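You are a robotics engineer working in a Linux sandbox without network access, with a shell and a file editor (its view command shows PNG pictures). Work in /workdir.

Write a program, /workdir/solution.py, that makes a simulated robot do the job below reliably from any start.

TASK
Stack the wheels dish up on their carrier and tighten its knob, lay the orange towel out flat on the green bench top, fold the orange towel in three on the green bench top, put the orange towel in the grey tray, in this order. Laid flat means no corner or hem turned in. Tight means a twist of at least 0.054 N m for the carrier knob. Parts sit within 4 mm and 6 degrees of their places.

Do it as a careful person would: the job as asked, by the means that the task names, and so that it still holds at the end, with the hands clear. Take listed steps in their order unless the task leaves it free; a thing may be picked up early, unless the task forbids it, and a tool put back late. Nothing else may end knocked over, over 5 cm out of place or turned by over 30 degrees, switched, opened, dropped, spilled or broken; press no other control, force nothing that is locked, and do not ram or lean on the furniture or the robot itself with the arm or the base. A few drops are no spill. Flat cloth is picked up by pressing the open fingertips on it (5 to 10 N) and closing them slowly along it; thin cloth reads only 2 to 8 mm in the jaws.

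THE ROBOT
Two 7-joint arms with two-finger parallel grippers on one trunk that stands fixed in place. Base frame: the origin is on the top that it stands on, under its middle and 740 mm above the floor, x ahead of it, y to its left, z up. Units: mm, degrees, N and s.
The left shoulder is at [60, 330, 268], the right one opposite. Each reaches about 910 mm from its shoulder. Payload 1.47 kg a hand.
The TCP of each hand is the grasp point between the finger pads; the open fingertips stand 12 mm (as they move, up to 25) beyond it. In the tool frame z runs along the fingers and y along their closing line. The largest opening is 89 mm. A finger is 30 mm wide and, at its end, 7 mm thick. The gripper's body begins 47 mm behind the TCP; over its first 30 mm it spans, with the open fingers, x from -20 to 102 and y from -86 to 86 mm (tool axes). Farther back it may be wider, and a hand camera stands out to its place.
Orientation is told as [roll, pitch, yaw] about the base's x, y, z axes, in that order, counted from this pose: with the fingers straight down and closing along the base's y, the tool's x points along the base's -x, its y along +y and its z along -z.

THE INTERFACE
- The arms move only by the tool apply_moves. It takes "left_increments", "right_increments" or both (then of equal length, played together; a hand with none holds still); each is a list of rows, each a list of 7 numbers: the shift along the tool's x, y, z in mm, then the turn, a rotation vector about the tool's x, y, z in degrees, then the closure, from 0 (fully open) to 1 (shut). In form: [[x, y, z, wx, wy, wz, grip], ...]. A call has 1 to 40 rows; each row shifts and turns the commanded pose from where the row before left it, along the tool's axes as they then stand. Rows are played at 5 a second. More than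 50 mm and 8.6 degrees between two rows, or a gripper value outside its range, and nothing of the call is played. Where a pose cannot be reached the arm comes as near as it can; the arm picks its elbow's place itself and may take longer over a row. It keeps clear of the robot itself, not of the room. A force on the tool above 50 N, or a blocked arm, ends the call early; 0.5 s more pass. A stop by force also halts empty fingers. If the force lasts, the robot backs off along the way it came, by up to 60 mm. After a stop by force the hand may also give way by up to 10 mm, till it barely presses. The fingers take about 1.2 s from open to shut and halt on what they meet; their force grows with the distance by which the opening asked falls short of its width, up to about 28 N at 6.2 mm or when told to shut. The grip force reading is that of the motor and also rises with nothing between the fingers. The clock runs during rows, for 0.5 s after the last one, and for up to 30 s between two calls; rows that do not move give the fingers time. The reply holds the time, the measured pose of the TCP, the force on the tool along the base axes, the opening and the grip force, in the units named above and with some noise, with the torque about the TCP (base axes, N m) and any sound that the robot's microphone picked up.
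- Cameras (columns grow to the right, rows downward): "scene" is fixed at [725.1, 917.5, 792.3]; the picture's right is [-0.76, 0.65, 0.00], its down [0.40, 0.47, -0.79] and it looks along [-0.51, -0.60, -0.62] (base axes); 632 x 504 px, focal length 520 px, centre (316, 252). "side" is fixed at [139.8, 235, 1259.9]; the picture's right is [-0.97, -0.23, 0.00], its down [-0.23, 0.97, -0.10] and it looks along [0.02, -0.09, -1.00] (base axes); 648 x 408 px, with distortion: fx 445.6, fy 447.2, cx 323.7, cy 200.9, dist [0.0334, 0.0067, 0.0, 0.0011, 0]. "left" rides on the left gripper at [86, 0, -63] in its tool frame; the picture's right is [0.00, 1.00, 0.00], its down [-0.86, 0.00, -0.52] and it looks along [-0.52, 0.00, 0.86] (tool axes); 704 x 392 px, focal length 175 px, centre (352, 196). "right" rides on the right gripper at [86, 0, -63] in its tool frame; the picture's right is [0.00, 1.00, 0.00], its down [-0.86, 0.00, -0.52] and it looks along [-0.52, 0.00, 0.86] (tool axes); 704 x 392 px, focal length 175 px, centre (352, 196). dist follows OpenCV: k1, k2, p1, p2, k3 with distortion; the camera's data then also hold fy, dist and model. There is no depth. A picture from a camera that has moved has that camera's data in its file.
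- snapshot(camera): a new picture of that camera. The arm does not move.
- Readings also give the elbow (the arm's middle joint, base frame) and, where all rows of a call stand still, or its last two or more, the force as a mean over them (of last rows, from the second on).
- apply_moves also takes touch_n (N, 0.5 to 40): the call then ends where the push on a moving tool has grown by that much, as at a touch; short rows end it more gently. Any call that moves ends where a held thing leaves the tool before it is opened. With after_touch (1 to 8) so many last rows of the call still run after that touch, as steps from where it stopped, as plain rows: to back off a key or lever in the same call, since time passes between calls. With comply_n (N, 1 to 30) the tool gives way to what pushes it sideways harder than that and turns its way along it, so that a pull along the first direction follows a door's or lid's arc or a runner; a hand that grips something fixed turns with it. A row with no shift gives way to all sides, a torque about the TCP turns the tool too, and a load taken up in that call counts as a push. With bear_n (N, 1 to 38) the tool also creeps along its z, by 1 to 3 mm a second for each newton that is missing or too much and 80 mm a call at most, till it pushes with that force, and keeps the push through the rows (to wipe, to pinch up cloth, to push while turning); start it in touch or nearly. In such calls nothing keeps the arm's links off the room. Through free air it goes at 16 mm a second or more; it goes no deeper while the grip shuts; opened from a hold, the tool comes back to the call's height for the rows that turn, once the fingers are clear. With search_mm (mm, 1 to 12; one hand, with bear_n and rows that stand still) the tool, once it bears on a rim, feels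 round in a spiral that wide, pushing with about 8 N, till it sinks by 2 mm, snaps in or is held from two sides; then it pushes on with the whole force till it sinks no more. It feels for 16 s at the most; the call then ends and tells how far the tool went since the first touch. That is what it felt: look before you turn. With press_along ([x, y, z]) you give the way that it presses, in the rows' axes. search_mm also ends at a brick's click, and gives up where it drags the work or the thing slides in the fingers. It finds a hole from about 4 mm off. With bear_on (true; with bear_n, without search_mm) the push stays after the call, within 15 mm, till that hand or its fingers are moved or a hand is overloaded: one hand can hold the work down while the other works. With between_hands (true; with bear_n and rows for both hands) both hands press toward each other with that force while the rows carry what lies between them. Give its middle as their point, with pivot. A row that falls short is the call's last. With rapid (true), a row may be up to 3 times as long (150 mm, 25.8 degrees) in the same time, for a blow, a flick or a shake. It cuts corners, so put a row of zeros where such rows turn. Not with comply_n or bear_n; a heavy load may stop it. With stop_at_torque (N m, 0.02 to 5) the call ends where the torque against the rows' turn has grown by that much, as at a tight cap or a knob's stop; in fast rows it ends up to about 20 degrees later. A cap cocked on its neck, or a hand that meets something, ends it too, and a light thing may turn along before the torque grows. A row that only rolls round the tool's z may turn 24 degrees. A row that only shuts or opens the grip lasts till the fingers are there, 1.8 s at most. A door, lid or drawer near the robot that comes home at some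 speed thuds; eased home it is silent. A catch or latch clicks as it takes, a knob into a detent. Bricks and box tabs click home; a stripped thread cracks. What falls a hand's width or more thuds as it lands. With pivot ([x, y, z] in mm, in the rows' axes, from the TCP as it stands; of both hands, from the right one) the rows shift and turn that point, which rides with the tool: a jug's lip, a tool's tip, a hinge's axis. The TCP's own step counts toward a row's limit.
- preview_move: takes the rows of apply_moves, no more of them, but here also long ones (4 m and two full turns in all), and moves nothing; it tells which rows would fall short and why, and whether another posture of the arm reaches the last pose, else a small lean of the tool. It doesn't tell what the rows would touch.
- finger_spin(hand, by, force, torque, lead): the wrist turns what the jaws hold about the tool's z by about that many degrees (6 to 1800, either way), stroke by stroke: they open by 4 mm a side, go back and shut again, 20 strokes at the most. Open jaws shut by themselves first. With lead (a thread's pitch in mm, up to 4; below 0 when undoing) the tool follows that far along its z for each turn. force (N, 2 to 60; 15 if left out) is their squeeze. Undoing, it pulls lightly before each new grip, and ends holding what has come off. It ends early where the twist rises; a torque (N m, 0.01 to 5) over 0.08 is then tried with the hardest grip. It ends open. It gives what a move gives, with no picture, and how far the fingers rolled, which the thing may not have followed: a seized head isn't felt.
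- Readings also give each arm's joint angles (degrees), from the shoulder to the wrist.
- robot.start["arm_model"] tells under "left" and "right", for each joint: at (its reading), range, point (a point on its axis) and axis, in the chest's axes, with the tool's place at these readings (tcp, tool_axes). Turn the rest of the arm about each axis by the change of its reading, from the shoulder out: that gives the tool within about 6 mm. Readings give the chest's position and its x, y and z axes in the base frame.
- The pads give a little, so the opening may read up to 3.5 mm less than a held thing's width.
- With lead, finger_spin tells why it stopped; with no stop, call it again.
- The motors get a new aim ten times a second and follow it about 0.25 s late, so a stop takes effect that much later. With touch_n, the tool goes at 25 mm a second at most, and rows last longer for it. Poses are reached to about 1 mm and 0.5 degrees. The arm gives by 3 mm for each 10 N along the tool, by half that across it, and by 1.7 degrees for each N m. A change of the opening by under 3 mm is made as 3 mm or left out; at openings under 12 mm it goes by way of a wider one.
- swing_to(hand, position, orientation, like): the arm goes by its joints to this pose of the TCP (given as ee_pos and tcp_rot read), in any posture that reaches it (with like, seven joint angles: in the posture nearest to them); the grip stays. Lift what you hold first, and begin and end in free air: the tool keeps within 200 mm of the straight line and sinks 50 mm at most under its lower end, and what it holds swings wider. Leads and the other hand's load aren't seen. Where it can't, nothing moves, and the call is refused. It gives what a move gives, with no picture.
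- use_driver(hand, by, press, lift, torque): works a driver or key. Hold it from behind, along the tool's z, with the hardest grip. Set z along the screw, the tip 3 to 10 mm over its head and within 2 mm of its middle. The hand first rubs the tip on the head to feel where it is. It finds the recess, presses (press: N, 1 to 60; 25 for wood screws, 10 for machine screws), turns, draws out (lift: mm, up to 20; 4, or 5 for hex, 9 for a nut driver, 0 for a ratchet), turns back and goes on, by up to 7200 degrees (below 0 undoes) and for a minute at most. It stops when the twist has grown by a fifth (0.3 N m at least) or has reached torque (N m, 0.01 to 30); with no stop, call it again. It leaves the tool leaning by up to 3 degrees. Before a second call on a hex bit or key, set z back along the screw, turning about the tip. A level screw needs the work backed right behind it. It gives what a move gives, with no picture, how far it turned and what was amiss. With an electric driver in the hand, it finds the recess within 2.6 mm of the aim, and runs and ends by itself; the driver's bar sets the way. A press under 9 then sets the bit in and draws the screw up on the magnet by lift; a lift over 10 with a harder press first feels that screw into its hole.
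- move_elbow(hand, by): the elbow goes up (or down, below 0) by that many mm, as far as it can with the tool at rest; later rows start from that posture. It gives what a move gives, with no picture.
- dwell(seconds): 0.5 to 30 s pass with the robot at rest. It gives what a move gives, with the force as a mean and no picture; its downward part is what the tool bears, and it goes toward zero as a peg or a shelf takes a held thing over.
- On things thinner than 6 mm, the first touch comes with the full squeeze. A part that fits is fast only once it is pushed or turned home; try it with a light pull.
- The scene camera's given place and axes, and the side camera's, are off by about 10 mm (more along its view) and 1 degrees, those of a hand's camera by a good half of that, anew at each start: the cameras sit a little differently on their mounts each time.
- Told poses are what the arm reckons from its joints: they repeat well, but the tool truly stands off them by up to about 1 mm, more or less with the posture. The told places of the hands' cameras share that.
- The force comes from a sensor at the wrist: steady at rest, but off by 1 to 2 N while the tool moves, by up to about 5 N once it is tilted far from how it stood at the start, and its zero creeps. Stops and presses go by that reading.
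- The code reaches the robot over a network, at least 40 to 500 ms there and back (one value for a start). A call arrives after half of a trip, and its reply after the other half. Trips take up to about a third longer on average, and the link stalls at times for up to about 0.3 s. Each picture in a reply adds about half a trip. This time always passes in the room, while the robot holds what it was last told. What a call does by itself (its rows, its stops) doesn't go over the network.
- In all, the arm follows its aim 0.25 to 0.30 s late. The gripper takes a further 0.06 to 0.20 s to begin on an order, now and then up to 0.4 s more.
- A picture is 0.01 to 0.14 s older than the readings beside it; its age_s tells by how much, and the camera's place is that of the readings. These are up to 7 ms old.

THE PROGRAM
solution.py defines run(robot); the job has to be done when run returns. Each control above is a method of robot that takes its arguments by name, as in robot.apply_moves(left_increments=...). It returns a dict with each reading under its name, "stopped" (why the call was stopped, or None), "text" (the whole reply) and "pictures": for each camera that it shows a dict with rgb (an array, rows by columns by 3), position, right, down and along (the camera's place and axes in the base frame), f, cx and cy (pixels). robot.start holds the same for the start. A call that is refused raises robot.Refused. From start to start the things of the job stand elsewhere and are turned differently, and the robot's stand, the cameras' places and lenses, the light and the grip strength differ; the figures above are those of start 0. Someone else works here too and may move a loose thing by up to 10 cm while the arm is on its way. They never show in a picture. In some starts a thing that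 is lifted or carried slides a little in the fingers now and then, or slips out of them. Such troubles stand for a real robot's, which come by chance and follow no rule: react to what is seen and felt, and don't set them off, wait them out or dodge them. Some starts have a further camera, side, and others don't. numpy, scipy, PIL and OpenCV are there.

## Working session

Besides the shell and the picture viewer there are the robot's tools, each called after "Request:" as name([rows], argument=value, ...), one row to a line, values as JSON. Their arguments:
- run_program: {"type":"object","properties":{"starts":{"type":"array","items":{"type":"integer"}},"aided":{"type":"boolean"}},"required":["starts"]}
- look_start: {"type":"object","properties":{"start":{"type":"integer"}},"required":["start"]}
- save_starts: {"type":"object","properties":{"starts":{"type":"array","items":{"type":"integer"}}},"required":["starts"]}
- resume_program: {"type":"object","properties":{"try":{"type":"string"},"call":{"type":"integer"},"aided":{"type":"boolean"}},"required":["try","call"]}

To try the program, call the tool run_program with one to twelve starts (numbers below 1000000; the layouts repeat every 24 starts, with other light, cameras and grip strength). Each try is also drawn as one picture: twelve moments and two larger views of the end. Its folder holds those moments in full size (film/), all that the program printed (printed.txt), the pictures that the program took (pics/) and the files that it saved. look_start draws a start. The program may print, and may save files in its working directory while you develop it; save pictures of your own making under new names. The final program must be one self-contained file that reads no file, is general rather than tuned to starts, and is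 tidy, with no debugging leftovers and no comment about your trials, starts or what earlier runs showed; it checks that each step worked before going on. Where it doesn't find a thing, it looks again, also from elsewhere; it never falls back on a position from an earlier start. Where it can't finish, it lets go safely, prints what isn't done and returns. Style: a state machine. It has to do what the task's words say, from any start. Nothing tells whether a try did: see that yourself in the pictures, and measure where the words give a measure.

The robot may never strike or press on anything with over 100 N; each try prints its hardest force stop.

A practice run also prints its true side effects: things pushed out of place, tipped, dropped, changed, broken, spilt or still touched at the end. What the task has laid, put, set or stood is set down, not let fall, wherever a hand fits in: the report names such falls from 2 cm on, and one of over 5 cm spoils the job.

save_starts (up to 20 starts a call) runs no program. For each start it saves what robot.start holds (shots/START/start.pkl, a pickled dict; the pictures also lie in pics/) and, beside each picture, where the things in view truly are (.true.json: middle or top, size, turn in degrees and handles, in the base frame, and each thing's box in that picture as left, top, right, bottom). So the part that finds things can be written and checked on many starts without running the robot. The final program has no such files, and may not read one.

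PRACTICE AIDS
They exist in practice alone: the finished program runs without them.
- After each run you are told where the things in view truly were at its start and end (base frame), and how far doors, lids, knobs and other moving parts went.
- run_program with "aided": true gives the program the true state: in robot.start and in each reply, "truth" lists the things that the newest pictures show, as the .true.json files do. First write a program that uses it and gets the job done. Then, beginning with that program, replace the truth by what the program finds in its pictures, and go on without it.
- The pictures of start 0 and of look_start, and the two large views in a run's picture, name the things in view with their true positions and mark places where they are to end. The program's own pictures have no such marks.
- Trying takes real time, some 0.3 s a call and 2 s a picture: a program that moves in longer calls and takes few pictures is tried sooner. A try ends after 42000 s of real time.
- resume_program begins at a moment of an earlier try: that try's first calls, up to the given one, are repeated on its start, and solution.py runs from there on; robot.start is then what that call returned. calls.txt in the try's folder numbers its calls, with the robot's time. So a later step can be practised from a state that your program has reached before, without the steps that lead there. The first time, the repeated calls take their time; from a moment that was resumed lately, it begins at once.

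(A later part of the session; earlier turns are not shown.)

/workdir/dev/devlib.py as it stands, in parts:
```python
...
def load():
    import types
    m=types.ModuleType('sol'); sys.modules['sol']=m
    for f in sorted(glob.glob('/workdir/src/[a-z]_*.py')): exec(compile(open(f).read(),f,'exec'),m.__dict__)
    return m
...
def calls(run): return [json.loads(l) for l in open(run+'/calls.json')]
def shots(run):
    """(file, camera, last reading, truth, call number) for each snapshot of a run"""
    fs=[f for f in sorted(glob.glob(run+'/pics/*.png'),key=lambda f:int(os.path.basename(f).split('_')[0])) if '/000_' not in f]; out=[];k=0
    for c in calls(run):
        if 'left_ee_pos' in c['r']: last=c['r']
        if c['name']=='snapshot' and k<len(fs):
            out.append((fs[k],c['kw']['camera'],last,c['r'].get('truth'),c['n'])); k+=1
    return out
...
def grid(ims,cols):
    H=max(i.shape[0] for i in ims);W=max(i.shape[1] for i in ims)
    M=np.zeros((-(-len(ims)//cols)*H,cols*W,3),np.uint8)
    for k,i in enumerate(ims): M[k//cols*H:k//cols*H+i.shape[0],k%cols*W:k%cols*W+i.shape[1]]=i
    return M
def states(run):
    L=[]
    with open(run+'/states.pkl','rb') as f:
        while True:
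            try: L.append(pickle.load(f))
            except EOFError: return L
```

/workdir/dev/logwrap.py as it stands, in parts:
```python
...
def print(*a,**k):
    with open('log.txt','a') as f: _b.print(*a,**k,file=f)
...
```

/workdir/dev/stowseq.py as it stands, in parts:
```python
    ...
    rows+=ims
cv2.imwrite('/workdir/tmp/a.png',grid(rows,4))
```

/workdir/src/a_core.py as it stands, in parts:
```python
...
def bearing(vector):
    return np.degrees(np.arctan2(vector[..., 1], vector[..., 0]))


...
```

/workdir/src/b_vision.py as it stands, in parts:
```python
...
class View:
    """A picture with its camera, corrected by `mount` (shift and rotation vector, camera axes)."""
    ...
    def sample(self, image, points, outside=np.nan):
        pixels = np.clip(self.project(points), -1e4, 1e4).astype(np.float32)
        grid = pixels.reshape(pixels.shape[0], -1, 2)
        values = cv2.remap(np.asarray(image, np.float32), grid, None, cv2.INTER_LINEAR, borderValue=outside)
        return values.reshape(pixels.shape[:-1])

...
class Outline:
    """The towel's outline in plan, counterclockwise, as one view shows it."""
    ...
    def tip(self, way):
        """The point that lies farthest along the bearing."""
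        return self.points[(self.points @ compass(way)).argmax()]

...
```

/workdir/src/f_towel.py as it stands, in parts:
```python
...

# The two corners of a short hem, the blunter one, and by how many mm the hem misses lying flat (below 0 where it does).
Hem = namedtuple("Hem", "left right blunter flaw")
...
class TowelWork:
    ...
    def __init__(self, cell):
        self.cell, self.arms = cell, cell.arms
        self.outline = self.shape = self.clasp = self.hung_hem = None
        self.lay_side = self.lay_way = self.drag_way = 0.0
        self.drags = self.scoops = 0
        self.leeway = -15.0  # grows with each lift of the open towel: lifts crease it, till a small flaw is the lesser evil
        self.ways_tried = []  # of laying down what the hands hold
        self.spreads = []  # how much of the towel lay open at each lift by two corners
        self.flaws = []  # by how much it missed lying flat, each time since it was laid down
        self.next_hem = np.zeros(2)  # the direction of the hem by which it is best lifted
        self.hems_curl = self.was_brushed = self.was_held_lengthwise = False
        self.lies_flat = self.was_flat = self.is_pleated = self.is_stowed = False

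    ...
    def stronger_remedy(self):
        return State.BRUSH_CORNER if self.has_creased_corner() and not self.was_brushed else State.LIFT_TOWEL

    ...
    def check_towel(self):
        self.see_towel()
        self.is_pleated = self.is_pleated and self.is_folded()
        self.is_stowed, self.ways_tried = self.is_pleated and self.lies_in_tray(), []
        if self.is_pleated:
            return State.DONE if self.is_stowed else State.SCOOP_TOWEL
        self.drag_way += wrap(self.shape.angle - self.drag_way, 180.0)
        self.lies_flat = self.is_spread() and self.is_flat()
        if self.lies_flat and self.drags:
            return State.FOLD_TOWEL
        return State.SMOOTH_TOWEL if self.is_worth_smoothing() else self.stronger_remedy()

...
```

View /workdir/tmp/b.png

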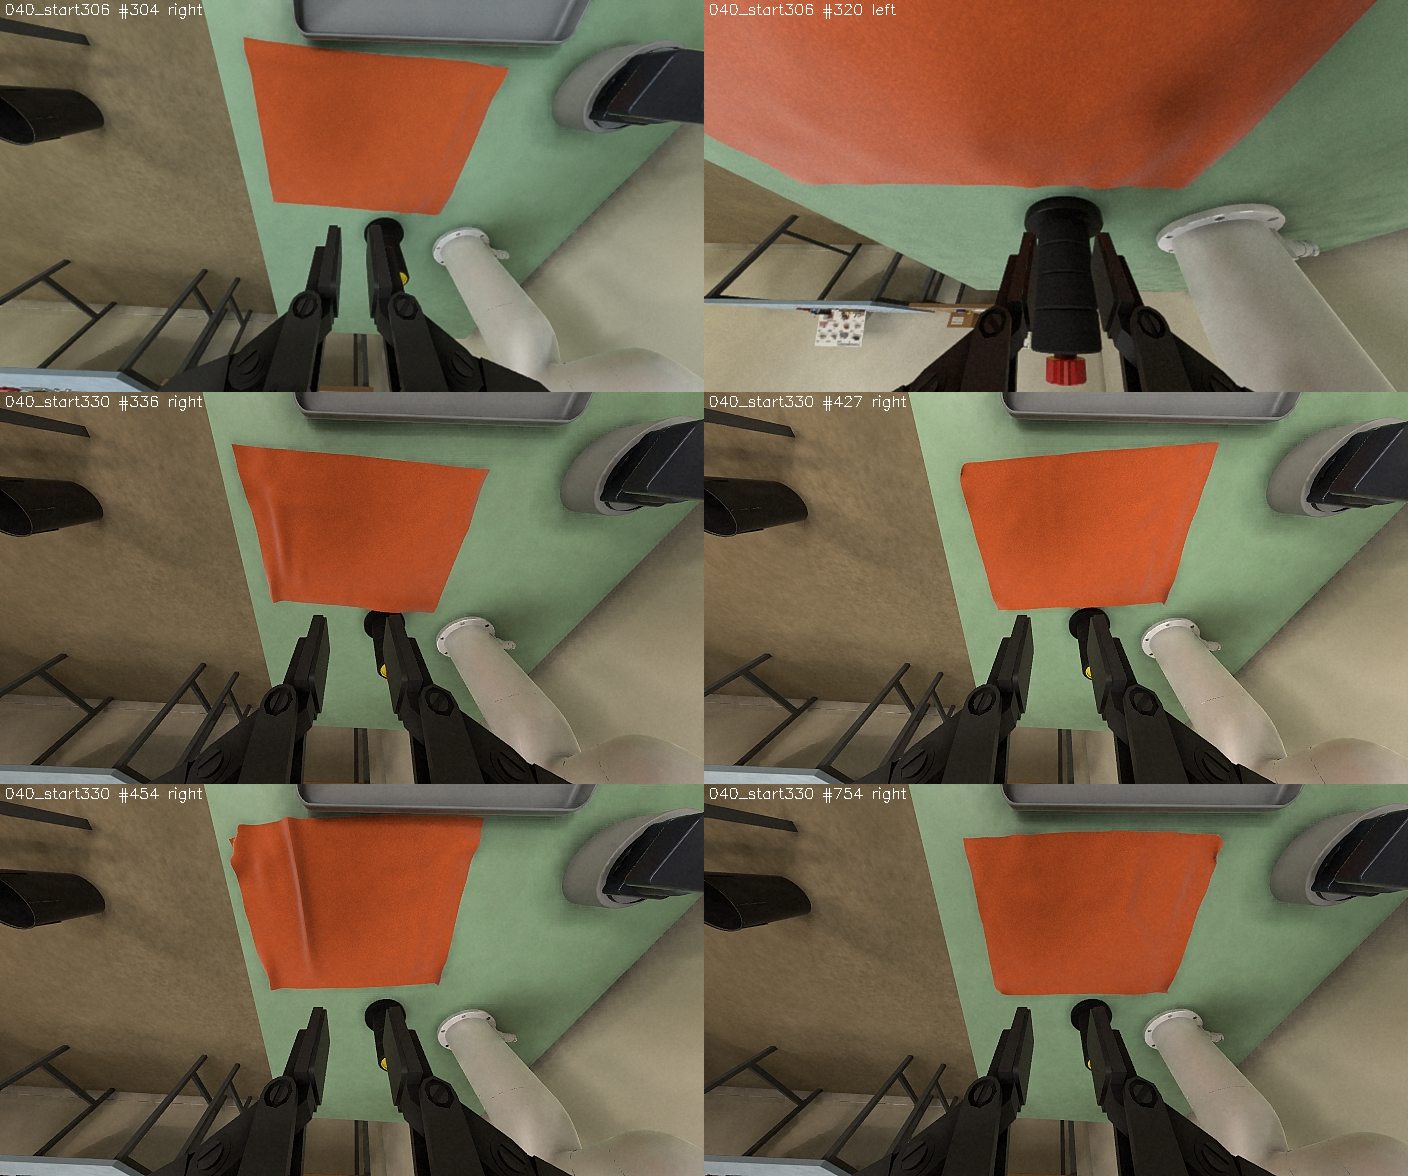

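```bash
cd /workdir; cat dev/devlib.py | head -70; cat > dev/camerr.py <<'E'
"""camerr.py globs: error of each hand camera's outline of the open towel against the true corners"""
import sys,re; sys.path.insert(0,'/workdir/dev')
from devlib import *
S=load()
for run in sorted(sum((glob.glob('/workdir/runs/'+g) for g in sys.argv[1:]),[])):
    L=open(run+'/log.txt').read(); m=re.search(r'DEV mounts (.*)',L)
    if not m: continue
    M={h:np.array(v) for h,v in eval(m.group(1)).items()}; n0=int(re.search(r'DEV CHECK_TOWEL (\d+)',L).group(1)); E={'left':[],'right':[]}
    for f,cam,pic,tr,n in shots(run):
        t=[x for x in tr or [] if x['name']=='orange towel']
        if n<n0 or not t or t[0]['lies_open']<0.95 or len(E[cam])>=6: continue
        v=S.View(picture(f),M[cam]) if 'picture' in globals() else None
        if v.position[2]<230: continue
        try: o=S.Outline(v,np.array(t[0]['centre'][:2]))
        except Exception: continue
        if not o.is_whole: continue
        K=np.array(t[0]['own_corners']); K=K[K[:,2]<3,:2]
        if len(K)<2: continue
        E[cam].append(max(np.linalg.norm(o.tip(S.bearing(k-o.box.centre))-k) for k in K))
    print(run[-12:],{h:np.round(e).astype(int).tolist() for h,e in E.items()},{h:np.round(M[h],1).tolist() for h in M})
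E
grep -n 'def ' dev/devlib.py
```

```text
import sys,glob,json,os,pickle,numpy as np,cv2
np.set_printoptions(precision=1,suppress=True,linewidth=200)
def load():
    import types
    m=types.ModuleType('sol'); sys.modules['sol']=m
    for f in sorted(glob.glob('/workdir/src/[a-z]_*.py')): exec(compile(open(f).read(),f,'exec'),m.__dict__)
    return m
def pic(f):
    d=json.load(open(f[:-4]+'.json')); d={k:(np.array(v) if isinstance(v,list) else v) for k,v in d.items()}; d['rgb']=cv2.imread(f)[:,:,::-1].copy(); return d
def calls(run): return [json.loads(l) for l in open(run+'/calls.json')]
def shots(run):
    """(file, camera, last reading, truth, call number) for each snapshot of a run"""
    fs=[f for f in sorted(glob.glob(run+'/pics/*.png'),key=lambda f:int(os.path.basename(f).split('_')[0])) if '/000_' not in f]; out=[];k=0
    for c in calls(run):
        if 'left_ee_pos' in c['r']: last=c['r']
        if c['name']=='snapshot' and k<len(fs):
            out.append((fs[k],c['kw']['camera'],last,c['r'].get('truth'),c['n'])); k+=1
    return out
def layout(s):
    th={}
    for f in glob.glob(f'/workdir/shots/{s}/pics/*.true.json'):
        for t in json.load(open(f))['things']:
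            t.pop('box',None); th[json.dumps(t)]=t
    return list(th.values())
def grid(ims,cols):
    H=max(i.shape[0] for i in ims);W=max(i.shape[1] for i in ims)
    M=np.zeros((-(-len(ims)//cols)*H,cols*W,3),np.uint8)
    for k,i in enumerate(ims): M[k//cols*H:k//cols*H+i.shape[0],k%cols*W:k%cols*W+i.shape[1]]=i
    return M
def states(run):
    L=[]
    with open(run+'/states.pkl','rb') as f:
        while True:
            try: L.append(pickle.load(f))
            except EOFError: return L
3:def load():
8:def pic(f):
10:def calls(run): return [json.loads(l) for l in open(run+'/calls.json')]
11:def shots(run):
19:def layout(s):
25:def grid(ims,cols):
30:def states(run):
```

```bash
cd /workdir; sed -i "s/v=S.View(picture(f),M\[cam\]) if 'picture' in globals() else None/v=S.View(pic(f),M[cam])/; s/for f,cam,pic,tr,n in/for f,cam,_,tr,n in/" dev/camerr.py; time python3 dev/camerr.py '040_*' '038_*' '037_*' | cut -c1-230
```

```text
037_start265 {'left': [], 'right': [5, 6]} {'left': [0.4, 0.6, -9.8, 0.1, 0.4, 0.3], 'right': [1.9, -2.0, -8.2, 0.0, 0.2, 0.1]}
037_start268 {'left': [], 'right': [8, 6, 6]} {'left': [0.9, -6.2, 6.7, 0.1, 0.5, 0.3], 'right': [0.6, -5.9, 0.1, -0.4, -0.2, -0.1]}
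037_start271 {'left': [4, 3, 4], 'right': [3, 2, 4, 5]} {'left': [-1.0, -3.9, -1.0, -0.5, -0.5, 0.2], 'right': [-1.2, 1.5, 4.1, -0.3, 0.1, 0.1]}
037_start275 {'left': [12, 5, 5], 'right': []} {'left': [5.0, 1.7, -9.6, -0.1, 0.4, -0.2], 'right': [-0.7, -3.7, -6.9, -0.4, -0.3, -0.1]}
037_start276 {'left': [28, 5, 4], 'right': []} {'left': [-4.0, 0.5, -0.5, 0.3, 0.5, 0.2], 'right': [-2.2, 1.3, -6.5, 0.1, 0.3, 0.2]}
037_start277 {'left': [5, 6], 'right': []} {'left': [-2.3, -4.3, 3.1, -0.7, 0.3, -1.2], 'right': [3.7, -3.5, -10.5, -0.4, -0.1, -0.2]}
037_start278 {'left': [7, 5, 5, 6], 'right': [9]} {'left': [-2.2, 1.3, -9.3, -0.4, 0.2, 0.3], 'right': [-2.9, -5.1, -9.5, 0.5, -0.0, 0.1]}
037_start279 {'left': [3], 'right': [7, 8, 6, 6]} {'left': [-1.8, -4.0, 1.0, -0.2, -0.1, 0.1], 'right': [2.0, 1.1, 2.2, -0.4, -0.1, 0.1]}
037_start280 {'left': [12, 6, 4, 5, 13, 13], 'right': [10, 9, 5, 6, 16, 15]} {'left': [-1.3, 3.0, -8.2, 0.3, 0.2, -0.3], 'right': [9.7, 4.0, 8.0, -0.1, -0.2, -0.3]}
037_start281 {'left': [25], 'right': [14, 12, 14, 4, 4, 13]} {'left': [1.5, 3.3, -3.2, -0.7, -0.0, 0.1], 'right': [-3.7, 1.4, -5.0, -0.1, 0.3, -0.1]}
037_start282 {'left': [4, 4, 4], 'right': [5, 5, 9]} {'left': [4.3, -2.3, -5.1, -0.7, -0.2, 0.6], 'right': [-0.8, -0.8, -0.2, 0.2, -0.3, -0.2]}
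037_start283 {'left': [51, 13, 11, 14, 4, 5], 'right': []} {'left': [-6.1, -1.6, 1.9, 0.3, -0.0, -0.5], 'right': [-0.1, 0.9, 4.8, 0.2, 0.1, -0.2]}
038_start288 {'left': [5], 'right': [7, 5]} {'left': [0.2, -6.2, 6.8, -0.2, -0.2, 0.1], 'right': [-5.0, -0.6, 1.9, 0.2, -0.1, 0.4]}
038_start289 {'left': [6, 5], 'right': []} {'left': [6.2, -1.2, -4.1, 0.0, -0.4, 0.3], 'right': [5.5, -1.6, -3.4, 0.4, 0.5, 0.0]}
038_start290 {'left': [], 'right': [5, 4]} {'left': [0.5, 2.7, 2.4, -0.0, -0.3, -0.4], 'right': [3.0, -5.8, 11.4, 0.4, -0.2, 0.6]}
038_start291 {'left': [], 'right': [5, 4]} {'left': [2.4, -3.0, 4.9, -0.1, -0.2, -0.2], 'right': [-0.1, 0.5, 3.2, 0.1, -0.1, -0.2]}
038_start292 {'left': [5, 5], 'right': []} {'left': [2.1, -6.9, -4.6, -0.3, -0.1, 1.0], 'right': [-3.0, -0.1, 4.1, 0.3, 0.2, 0.2]}
038_start293 {'left': [4], 'right': [4, 4]} {'left': [1.9, -3.5, -7.1, -0.1, -0.4, 0.5], 'right': [-0.1, -4.2, 7.9, -0.0, 0.1, 0.1]}
038_start294 {'left': [], 'right': [4, 4]} {'left': [-0.4, 1.8, 0.3, -0.2, -0.5, -0.8], 'right': [4.8, 2.3, 6.6, -0.3, -0.2, -0.2]}
038_start295 {'left': [], 'right': [4, 6]} {'left': [0.0, -0.8, -2.0, 0.4, 0.2, -0.3], 'right': [-0.2, -1.2, 10.8, -0.1, -0.2, -0.1]}
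038_start296 {'left': [], 'right': [4, 6]} {'left': [-0.3, 1.0, -2.0, 0.2, -0.1, 0.3], 'right': [-2.7, -0.5, -2.5, -0.2, 0.0, 0.1]}
038_start297 {'left': [7, 7, 5], 'right': [27]} {'left': [4.5, 5.1, 1.8, 0.3, 0.3, -0.2], 'right': [-5.5, 2.9, 0.8, 0.3, -0.5, -0.1]}
038_start298 {'left': [], 'right': [5, 5, 4]} {'left': [0.4, 4.1, -6.0, -0.5, 0.4, -0.1], 'right': [1.3, 1.4, -6.5, -0.3, 0.1, -0.0]}
038_start299 {'left': [9, 4, 5, 5], 'right': []} {'left': [3.9, -1.0, -12.4, 0.1, 0.3, 0.6], 'right': [0.3, 1.8, -9.1, -0.2, 0.3, 0.2]}
040_start300 {'left': [10], 'right': [6]} {'left': [2.1, 1.2, -7.4, 0.0, 0.4, -0.0], 'right': [0.4, -2.8, -17.3, 0.1, 0.2, 0.1]}
040_start301 {'left': [], 'right': [4]} {'left': [-4.6, -2.5, -6.3, 0.2, 0.1, 0.7], 'right': [3.5, 1.8, -4.4, -0.1, -0.0, -0.1]}
040_start302 {'left': [10, 9], 'right': [4]} {'left': [6.0, -2.0, 11.6, -0.3, 0.3, 0.0], 'right': [-1.5, -2.8, -16.2, -0.2, 0.3, 0.2]}
040_start303 {'left': [6], 'right': [7]} {'left': [-1.6, 4.4, 6.4, 0.3, -0.4, 0.0], 'right': [0.9, -4.0, 7.8, -0.7, 0.3, 0.2]}
040_start304 {'left': [3, 3, 3, 4], 'right': []} {'left': [-1.4, -1.9, 9.5, 0.2, 0.0, 0.1], 'right': [-0.0, -1.8, 1.5, 0.3, 0.2, 0.1]}
040_start305 {'left': [], 'right': [12, 10, 14, 14, 15, 14]} {'left': [-1.6, 0.6, 10.2, 0.0, 0.1, 0.1], 'right': [3.3, -1.6, -2.8, 0.3, 0.9, -0.8]}
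040_start306 {'left': [4, 5, 3], 'right': [3]} {'left': [-5.6, -3.7, 12.1, 0.4, -0.0, -0.2], 'right': [-0.4, -0.6, -0.1, -0.1, -0.4, -0.2]}
040_start307 {'left': [25, 7, 5, 12, 12], 'right': []} {'left': [0.2, 2.6, -11.2, -0.5, 0.3, 0.1], 'right': [-4.5, 0.8, -8.5, -0.8, -0.8, -0.1]}
040_start316 {'left': [8, 13, 14, 5], 'right': [13]} {'left': [-0.7, 0.9, 5.3, 0.5, -0.8, -0.0], 'right': [6.3, -6.0, -1.0, -0.3, 0.4, 0.1]}
040_start328 {'left': [], 'right': [19, 5, 9, 5]} {'left': [2.6, -0.0, -5.3, -0.2, 0.5, -0.4], 'right': [2.4, 3.7, -1.8, -0.3, -0.0, -0.1]}
040_start330 {'left': [6, 8, 5, 8], 'right': [10, 12, 6]} {'left': [-2.4, -4.2, -11.8, 0.1, 0.3, -0.2], 'right': [-2.8, 2.1, 0.6, 0.0, -0.3, -0.1]}
040_start331 {'left': [6, 5, 5], 'right': []} {'left': [3.8, 1.7, 3.6, 0.3, -0.0, -0.2], 'right': [-8.5, 1.8, 9.2, 0.2, 0.2, 0.1]}
real	0m22.306s
user	0m18.706s
sys	0m2.626s
```

```bash
cd /workdir; python3 dev/show.py 040_start306 301 305 r | cut -c1-260;  python3 dev/show.py 040_start330 333 337 r | cut -c1-260; python3 dev/show.py 040_start330 424 428 r | cut -c1-260; python3 - <<'E'
import sys,re; sys.path.insert(0,'/workdir/dev')
from devlib import *
S=load()
for run,ns in (('040_start306',(304,)),('040_start330',(336,427,454,754))):
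    run='/workdir/runs/'+run; M={h:np.array(v) for h,v in eval(re.search(r'DEV mounts (.*)',open(run+'/log.txt').read()).group(1)).items()}
    for f,cam,last,tr,n in shots(run):
        if n in ns:
            p=pic(f); v=S.View(p,M[cam]); t=[x for x in tr if x['name']=='orange towel'][0]; K=np.array(t['own_corners']); o=S.Outline(v,np.array(t['centre'][:2]))
            print(n,p['position'],p.get('age_s'),o.is_whole,[(k.tolist(),(o.tip(S.bearing(k[:2]-o.box.centre))-k[:2]).round().tolist()) for k in K])
E
```

```text
301 t=627 apply_ left=5 right=5 |r [172.7 9.8 95.7] [0 0 106] w15.9 F[-0.1 0.1 0.3] Tz0.0 g0  
302 t=632 apply_ left=18 rapid=True  
303 t=634 apply_ right=6 rapid=True |r [337.9 114.4 246.0] [0 0 95] w15.9 F[0.1 0.0 0.5] Tz0.0 g0  
304 snap camera=right  
305 t=636 apply_ right=4 rapid=True |r [402.0 113.4 185.5] [-0 -0 162] w15.9 F[-0.1 0.1 -0.1] Tz0.0 g0  
333 t=721 apply_ left=5 right=5 |r [499.7 27.8 98.8] [0 0 95] w33.7 F[0.0 0.0 0.6] Tz0.01 g0  
334 t=724 apply_ left=9 rapid=True  
335 t=726 apply_ right=6 rapid=True |r [338.9 124.9 246.1] [0 0 96] w33.7 F[-0.1 0.1 0.4] Tz0.0 g0  
336 snap camera=right  
337 t=730 apply_ right=15 rapid=True |r [359.2 -639.5 242.5] [0 0 134] w33.7 F[0.1 0.2 0.5] Tz0.0 g0  
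424 t=937 apply_ left=5 right=5 |r [156.3 -13.3 98.1] [-0 0 95] w34.0 F[-0.5 0.5 0.6] Tz0.0 g0  
425 t=941 apply_ left=13 rapid=True  
426 t=944 apply_ right=6 rapid=True |r [341.0 124.4 244.5] [-0 0 96] w34.0 F[-0.4 0.7 0.8] Tz0.0 g0  
427 snap camera=right  
428 t=949 apply_ right=15 rapid=True |r [360.3 -640.1 242.5] [0 0 134] w34.0 F[-0.4 0.9 1.0] Tz-0.01 g0  
304 [345.6  28.  309. ] 0.126 True [([491.0, 244.0, 1.0], [1.0, -3.0]), ([494.0, -12.0, 4.0], [3.0, -4.0]), ([138.0, -15.0, 3.0], [-6.0, -1.0]), ([140.0, 237.0, 1.0], [-0.0, 2.0])]
336 [348.1  39.9 308.9] 0.095 True [([153.0, 268.0, 1.0], [-6.0, -0.0]), ([160.0, 11.0, 3.0], [-3.0, -4.0]), ([511.0, 17.0, 10.0], [9.0, -1.0]), ([495.0, 268.0, 1.0], [3.0, 9.0])]
427 [350.   39.6 307.7] 0.096 True [([453.0, 288.0, 1.0], [1.0, 3.0]), ([484.0, 44.0, 10.0], [7.0, -7.0]), ([144.0, -22.0, 1.0], [-4.0, -4.0]), ([120.0, 231.0, 15.0], [-20.0, 4.0])]
454 [348.6  39.2 308.4] 0.082 True [([496.0, 252.0, 2.0], [6.0, 14.0]), ([518.0, 20.0, 7.0], [7.0, -3.0]), ([191.0, -33.0, 1.0], [-1.0, -5.0]), ([171.0, 209.0, 16.0], [-14.0, 4.0])]
754 [350.3  39.3 307.1] 0.082 True [([113.0, 227.0, 9.0], [-10.0, 4.0]), ([139.0, -7.0, 7.0], [-7.0, -11.0]), ([482.0, 14.0, 1.0], [4.0, -1.0]), ([449.0, 263.0, 4.0], [7.0, 2.0])]
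```

```bash
cd /workdir; cat > dev/planview.py <<'E'
"""planview.py RUN_startS:first:last ... : plan views of the towel at each CHECK_TOWEL in the call range (tmp/a.png)"""
import sys,re; sys.path.insert(0,'/workdir/dev')
from devlib import *
S=load(); ims=[]; cols=int(os.environ.get('COLS',6))
for a in sys.argv[1:]:
    run,lo,hi=a.split(':'); name=run[-3:]; run='/workdir/runs/'+run; L=open(run+'/log.txt').read()
    M={h:np.array(v) for h,v in eval(re.search(r'DEV mounts (.*)',L).group(1)).items()}; SH=shots(run)
    st=[(m.group(1),int(m.group(2))) for m in re.finditer(r'DEV ([A-Z_]{5,}) (\d+)',L)]
    for i,(k,n) in enumerate(st):
        if k!='CHECK_TOWEL' or not int(lo)<=n<=int(hi): continue
        f,cam,_,tr,m=[x for x in SH if x[4]>n][0]; p=pic(f); v=S.View(p,M[cam]); t=[x for x in tr if x['name']=='orange towel']
        if not t: continue
        c=np.array(t[0]['centre'][:2]); R=245; px=2.0
        u=np.arange(-R,R,px); g=np.stack([*np.meshgrid(c[0]-u,c[1]-u,indexing='ij'),np.full((len(u),len(u)),2.)],-1)
        im=np.stack([v.sample(p['rgb'][...,j],g,0.) for j in (2,1,0)],-1).astype(np.uint8).copy()
        for j,K in enumerate(t[0]['own_corners']):
            q=(int((c[1]-K[1]+R)/px),int((c[0]-K[0]+R)/px)); cv2.circle(im,q,2,(255,255,255),-1); cv2.putText(im,'%d:%d'%(j,K[2]),(q[0]-12,q[1]-4),0,.35,(255,255,255))
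        cv2.putText(im,'%s #%d %s %d'%(name,n,st[i-1][0][:6],100*t[0]['lies_open']),(2,11),0,.4,(255,255,0)); ims.append(im)
cv2.imwrite('/workdir/tmp/a.png',grid(ims,cols))
E
python3 dev/planview.py 040_start304:170:345 040_start328:180:225 040_start307:170:250 040_start331:140:215 040_start316:135:320
```

```text
(no output)
```

View /workdir/tmp/a.png

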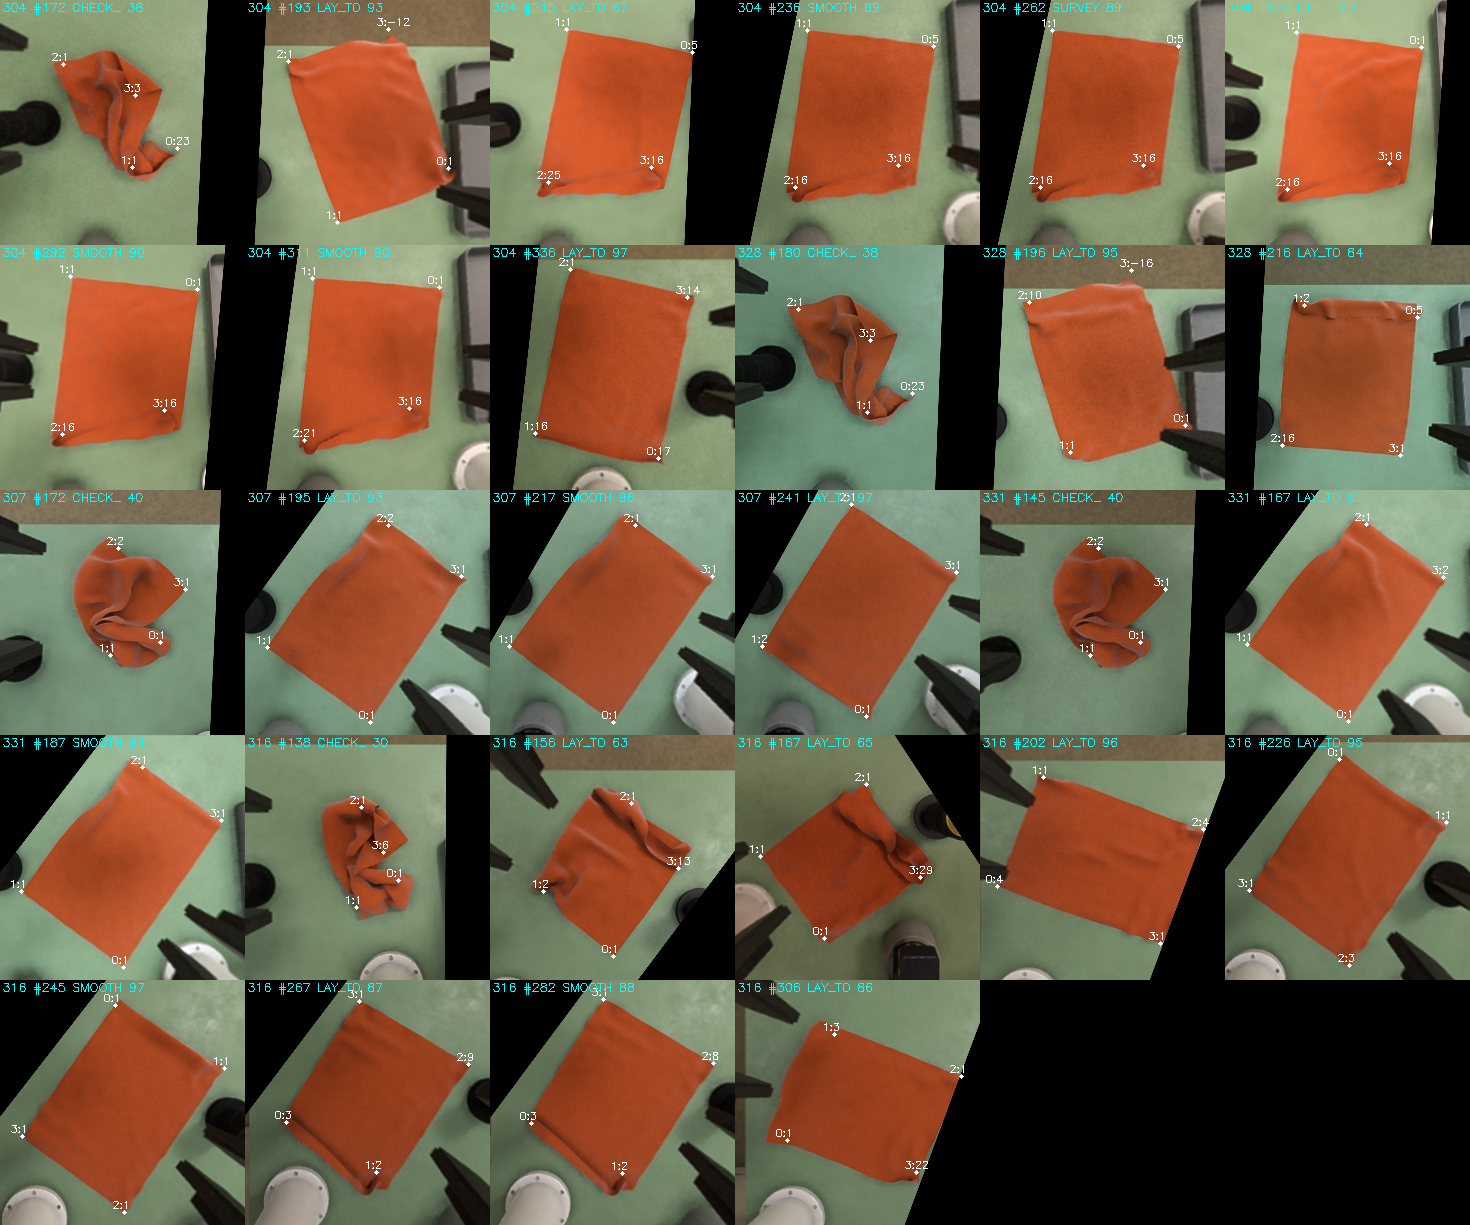

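```bash
cd /workdir; cat > dev/liftstat.py <<'E'
"""liftstat.py globs: what lifts of the open towel brought"""
import sys,re,glob,numpy as np
rows=[]
for run in sorted(sum((glob.glob('/workdir/runs/'+g) for g in sys.argv[1:]),[])):
    try: L=open(run+'/log.txt').read().split('\n')
    except OSError: continue
    cyc=[dict(flaws=[],sp=[],drags=[],turn=False,side=None,span=None,n=0,brush=False,hems=[],sides=[])]
    for l in L:
        w=re.sub(r'[\[\],]',' ',l).split()
        if len(w)<2 or w[0]!='DEV': continue
        k=w[1]; c=cyc[-1]
        if k=='LIFT_TOWEL': cyc.append(dict(flaws=[],sp=[],drags=[],turn=False,side=None,span=None,n=int(w[2]),brush=False,hems=[],sides=[]))
        elif k=='FOLD_TOWEL': c['fold']=True
        elif c.get('fold'): continue
        elif k=='flip': c['turn']=True
        elif k=='side': c['side']=w[2]
        elif k=='site': c['span']=float(w[5])
        elif k=='flat': c['flaws'].append(float(w[4])); c['sides'].append((float(w[2]),float(w[3])))
        elif k=='outline': c['sp'].append(float(w[7]))
        elif k=='drag': c['drags'].append(float(w[3]))
        elif k=='brush': c['brush']=True
    for i,(a,b) in enumerate(zip(cyc,cyc[1:])):
        if a['flaws'] and b['span'] and b['sp'] and not a.get('fold'):
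            flipped=b['turn']!=(b['side']=='flip')
            rows.append((run[-12:].replace('_start','/'),b['n'],i,b['turn'],flipped,b['span'],a['flaws'][-1],a['brush'],[d for d in a['drags']],min(b['flaws']) if b['flaws'] else 99,b['sp'][-1],b['drags']))
for fl in (False,True):
  for lw in (False,True):
    R=[r for r in rows if r[4]==fl and (r[5]>254)==lw]
    if not R: continue
    print('flipped' if fl else 'same','lengthwise' if lw else 'short hem',len(R),'flat after',sum(r[9]<3 for r in R),'under 8',sum(r[9]<8 for r in R),'over 25',sum(r[9]>25 for r in R))
    print('   ',' '.join('%d%s>%d'%(r[6],'b'*r[7],r[9]) for r in sorted(R,key=lambda r:r[6])))
for i in range(1,10):
    R=[r for r in rows if r[2]==i and r[5]<=254]
    print(i,[(sum(r[9]<3 for r in R if r[4]==fl),sum(1 for r in R if r[4]==fl)) for fl in (False,True)],end='; ')
E
python3 dev/liftstat.py '02[0-9]_*' '03[0-9]_*' '040_*' | fold -w 220
```

```text
same short hem 81 flat after 33 under 8 45 over 25 13
    0>99 0>0 2>1 4>2 4b>3 5>0 5>-1 5>-3 5>6 6>5 6>5 6>8 6>4 7>-1 7>11 8>6 8>7 9>8 10>8 10>8 10>15 10>99 11>6 11>0 11>3 11>-1 12>28 13>99 13>10 14>12 15>6 16>10 17>0 17>99 18>-2 18>0 18>13 19>5 19>-2 20>13 20>-1 20>-4 21>
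21 21>99 21>22 21>1 21>21 21>-3 21>-1 21>20 21>-1 22>-2 22>0 22>-2 22>23 23>23 23>-1 23>-2 23>22 23>31 24>34 24>-2 24>13 24>-1 24>-1 25>23 26>20 27>99 27>20 28>0 28>5 30>0 34>54 40>0 41>0 42>-4 47>9 49>48 49>-1 50>99 52>
99
same lengthwise 5 flat after 1 under 8 1 over 25 2
    9>0 23>9 26>28 41>9 54>99
flipped short hem 38 flat after 5 under 8 14 over 25 13
    -1>2 3>5 3>3 4>-3 4b>38 5b>16 5b>-3 5>1 5>15 6b>5 6>16 8b>49 10>99 10>10 10>5 11>49 13b>51 13b>20 13>5 14>2 15>9 15>5 17b>4 19>33 20>15 20>15 22>23 24>3 24>99 27>54 28b>34 33>36 36>70 38>8 49b>62 67b>12 69>3 91>99
flipped lengthwise 7 flat after 0 under 8 0 over 25 5
    16>21 23>26 33b>27 41b>40 49>24 49>50 83>52
1 [(21, 21), (0, 4)]; 2 [(3, 5), (1, 4)]; 3 [(3, 6), (0, 2)]; 4 [(1, 3), (0, 4)]; 5 [(2, 5), (1, 2)]; 6 [(0, 7), (0, 1)]; 7 [(0, 2), (1, 3)]; 8 [(0, 2), (0, 3)]; 9 [(2, 4), (0, 3)]; 
```

```bash
cd /workdir; cat >> dev/liftstat.py <<'E'
print()
if __import__('os').environ.get('V'):
    for r in rows:
        if not r[4] and r[5]<=254 and r[9]>=3: print(r[0].strip('/'),'#%d'%r[1],'i%d'%r[2],'L%d'%(int(r[0].split('/')[-1])%24),'%d%s'%(r[6],'b'*r[7]),[int(d) for d in r[8]],'> s%d'%r[5],int(r[9]),[int(d) for d in r[11]],end=' ; ')
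E
V=1 python3 dev/liftstat.py '02[0-9]_*' '03[0-9]_*' '040_*' | tail -1 | fold -w 220
```

```text
023/104 #188 i2 L8 28 [10] > s227 5 [25, 45, 40, 45] ; 023/124 #325 i7 L4 8 [45, 15, 15, 25] > s225 7 [25, 20, 25, 25] ; 031/192 #377 i11 L0 21 [] > s197 99 [] ; 031/192 #457 i14 L0 24 [30] > s238 13 [45, 35] ; 031/192 #
534 i15 L0 13 [45, 35] > s233 10 [45, 45] ; 031/192 #591 i16 L0 10 [45, 45] > s226 8 [45] ; 031/193 #298 i4 L1 6 [30, 15, 20, 35] > s222 5 [15, 15, 20, 20] ; 031/193 #399 i5 L1 6 [15, 15, 20, 20] > s230 5 [15, 20, 25, 30
] ; 031/193 #497 i6 L1 5 [15, 20, 25, 30] > s229 6 [15] ; 031/196 #254 i2 L4 16 [45, 15] > s232 10 [25] ; 031/196 #290 i3 L4 10 [25] > s230 15 [25] ; 031/196 #333 i4 L4 15 [25] > s228 6 [20, 30, 45, 35] ; 031/196 #430 i5
 L4 8 [20, 30, 45, 35] > s229 6 [35, 35, 25, 25] ; 031/196 #521 i6 L4 6 [35, 35, 25, 25] > s226 8 [15, 25] ; 031/196 #713 i10 L4 26 [30] > s233 20 [40, 30] ; 031/196 #761 i11 L4 21 [40, 30] > s227 21 [25, 20] ; 031/196 #
810 i12 L4 21 [25, 20] > s225 21 [30, 20] ; 031/196 #859 i13 L4 21 [30, 20] > s228 22 [20, 25] ; 031/196 #915 i14 L4 22 [20, 25] > s236 23 [30] ; 031/196 #951 i15 L4 23 [30] > s226 23 [20] ; 031/196 #992 i16 L4 23 [20] >
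 s228 22 [25] ; 031/196 #1053 i18 L4 25 [] > s216 23 [20] ; 031/196 #1095 i19 L4 23 [20] > s222 31 [25] ; 031/199 #594 i15 L7 47 [] > s200 9 [45] ; 031/202 #439 i12 L10 11 [] > s218 3 [45] ; 031/203 #581 i8 L11 24 [45, 4
5] > s228 34 [45] ; 031/203 #625 i9 L11 34 [45] > s233 54 [45] ; 033/209 #450 i12 L17 13 [] > s210 99 [] ; 033/209 #489 i14 L17 11 [] > s214 6 [40] ; 037/265 #416 i10 L1 10 [45] > s230 8 [15, 25] ; 037/280 #214 i3 L16 17
 [] > s144 99 [] ; 037/280 #352 i6 L16 6 [25, 45, 45, 40] > s231 4 [40, 5] ; 037/280 #396 i7 L16 4b [40, 5] > s223 3 [35, 30, 30] ; 037/281 #250 i6 L17 9 [] > s204 8 [45] ; 037/283 #486 i13 L19 49 [25] > s213 48 [35] ; 0
37/283 #719 i17 L19 52 [] > s229 99 [] ; 037/283 #811 i22 L19 27 [] > s173 20 [45, 35] ; 037/283 #870 i23 L19 20 [45, 35] > s223 13 [25, 25, 40] ; 040/305 #492 i6 L17 19 [] > s229 5 [45, 45, 45, 45] ; 040/305 #641 i8 L17
 18 [45, 45] > s222 13 [35] ; 040/307 #515 i6 L19 21 [] > s222 20 [5] ; 040/316 #210 i3 L4 7 [] > s217 11 [25] ; 040/316 #316 i6 L4 50 [] > s227 99 [] ; 040/316 #596 i18 L4 27 [] > s244 99 [] ; 040/316 #997 i35 L4 14 [45
] > s227 12 [45] ; 040/330 #307 i5 L18 0 [] > s222 99 [] ; 040/330 #487 i9 L18 10 [15] > s215 99 [] ; 040/330 #526 i11 L18 12 [] > s221 28 [40] ; 
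```

```bash
cd /workdir; for s in 304 330; do grep -B5 -A5 'no room for the elbow' runs/040_start$s/log.txt | grep -v 'widths\|pinch\|REGAIN\|^--' | cut -c1-90 | head -44 | paste - - - - | column -t -s$'\t' | cut -c1-240; done; python3 - <<'E'
import sys,re; sys.path.insert(0,'/workdir/dev')
from devlib import *
for s in (304,330):
    run='/workdir/runs/040_start%d'%s; C=calls(run); ST=states(run)
    for a,b in zip(ST,ST[1:]):
        if a['state']=='LAY_TOWEL' and b['state']=='REGAIN_TOWEL':
            r=[c for c in C if c['n']<=b['n'] and 'left_ee_pos' in c['r']][-1]; kw=r['kw']; r=r['r']
            print(s,a['n'],b['n'],kw.get('hand'),[(r[h+'_ee_pos'],np.round(r[h+'_tcp_rot']).tolist(),np.round(r[h+'_elbow']).tolist(),np.round(r[h+'_joint angles'][:3]).tolist()) for h in ('left','right')])
E
```

```text
304 370 380 left [([124.6, 461.7, 376.1], [-21.0, -27.0, -95.0], [-105.0, 331.0, 516.0], [-8.0, -42.0, -29.0]), ([89.7, 217.2, 371.1], [18.0, -49.0, 112.0], [48.0, -300.0, 564.0], [33.0, -7.0, 37.0])]
304 537 546 left [([125.0, 462.5, 375.6], [-21.0, -27.0, -95.0], [-105.0, 332.0, 516.0], [-8.0, -42.0, -29.0]), ([89.4, 216.7, 371.5], [18.0, -49.0, 112.0], [32.0, -293.0, 562.0], [14.0, -10.0, 54.0])]
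330 200 210 left [([156.4, 220.1, 418.9], [-13.0, 12.0, -93.0], [-101.0, 393.0, 510.0], [25.0, -45.0, 11.0]), ([144.9, -7.3, 420.8], [0.0, 0.0, 48.0], [-46.0, -364.0, 544.0], [31.0, -30.0, 29.0])]
330 238 246 left [([153.1, 167.3, 404.5], [-12.0, -0.0, -93.0], [-107.0, 403.0, 504.0], [26.0, -48.0, 10.0]), ([152.2, 47.3, 401.3], [-33.0, 7.0, -124.0], [-41.0, -353.0, 547.0], [25.0, -29.0, 23.0])]
330 246 248 left [([186.3, 169.9, 405.3], [-6.0, -0.0, -92.0], [-108.0, 398.0, 505.0], [25.0, -47.0, 10.0]), ([186.9, 50.1, 402.3], [-28.0, 10.0, -124.0], [-35.0, -348.0, 550.0], [23.0, -28.0, 24.0])]
330 248 250 left [([156.2, 166.0, 404.9], [-12.0, 0.0, -90.0], [-109.0, 395.0, 505.0], [24.0, -47.0, 11.0]), ([162.3, 46.4, 401.4], [-33.0, 9.0, -122.0], [-35.0, -352.0, 549.0], [25.0, -28.0, 22.0])]
330 626 634 left [([201.3, 171.2, 404.8], [0.0, 0.0, -82.0], [-104.0, 418.0, 500.0], [31.0, -49.0, 9.0]), ([224.9, 44.2, 404.2], [10.0, -14.0, 97.0], [34.0, -349.0, 564.0], [48.0, -16.0, 7.0])]
330 742 748 left [([136.3, 215.6, 419.8], [-11.0, 13.0, -85.0], [-101.0, 409.0, 505.0], [29.0, -47.0, 11.0]), ([159.7, -0.7, 418.9], [12.0, -1.0, 96.0], [29.0, -367.0, 562.0], [57.0, -19.0, 6.0])]bash: column: command not found
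bash: column: command not found
```

```bash
cd /workdir; wc -l src/*; ls dev; grep -n "def \|^class " src/f_towel.py
```

```text
   500 src/a_core.py
   472 src/b_vision.py
   274 src/c_cell.py
   434 src/d_wheels.py
   331 src/e_cloth.py
   409 src/f_towel.py
    93 src/z_run.py
  2513 total
askew.py
at.py
base0.py
brief.py
build.sh
camerr.py
chiral.py
corner.py
devlib.py
dry.py
dryall.sh
dryx.py
e1.py
e2.py
e3.py
e4.py
e5.py
ear.py
ed.py
fake.py
fakebot.py
falls.py
flats.py
folded.py
foldmove.py
fromstate.py
held.py
jumps.py
knob.py
leans.py
leant.py
lifts.py
liftstat.py
logwrap.py
mont.py
mounts.json
ops.py
parts.py
pinch.py
plan.py
planview.py
repick.py
replay.py
resume.py
rooms.py
rs.py
scoops.py
share.py
short.py
show.py
slips.py
sn.py
spin.py
states.py
story.py
stowlean.py
stowpics.py
stows.py
stowseq.py
stowtab.py
stowways.py
stray.py
strays.py
tale.py
threads.py
tops.py
tops2.py
traypath.py
traypics.py
trays.py
tuck.py
turns.py
vis.py
wallfit.py
walls.py
x10.py
x11.py
x12.py
x6.py
x7.py
x8.py
x9.py
xb.sh
xv.sh
zoom.py
16:def corner_hold(corner, line):
22:def pair_merit(outline, one, two):
33:def ends_of(oblong):
38:def lift_stations(station, middle, hang):
44:def fold_shifts(way, travel):
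50:class TowelWork:
53:    def __init__(self, cell):
68:    def see_towel(self):
85:    def see_hem(self, way):
97:    def spread(self):
101:    def is_spread(self):
106:    def is_flat(self):
119:    def is_folded(self):
126:    def lies_in_tray(self):
129:    def may_lay_again(self):
132:    def may_stow_again(self):
137:    def has_creased_corner(self):
142:    def is_worth_smoothing(self):
148:    def stronger_remedy(self):
151:    def idle_lifts(self):
156:    def corner_pairs(self):
167:    def long_sides(self):
175:    def choose_clasp(self):
188:    def inside_hem(self, point, inward, inset):
193:    def hem_clasps(self, box, inward, inset, margins, onward=()):
203:    def free_run(self, box, way, most):
210:    def doubt_of(self, way):
214:    def lay_options(self, site):
226:    def choose_lay(self):
236:    def drag_option(self, way):
241:    def scoop_options(self, edges):
246:    def stow_option(self, scoop, start, way):
262:    def stow_way(self, scoop):
269:    def check_towel(self):
281:    def lift_towel(self):
302:    def regain_towel(self):
312:    def lay_towel(self):
325:    def smooth_towel(self):
340:    def brush_corner(self):
352:    def fold_towel(self):
372:    def scoop_towel(self):
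390:    def stow_towel(self):
404:    def check_tray(self):
```

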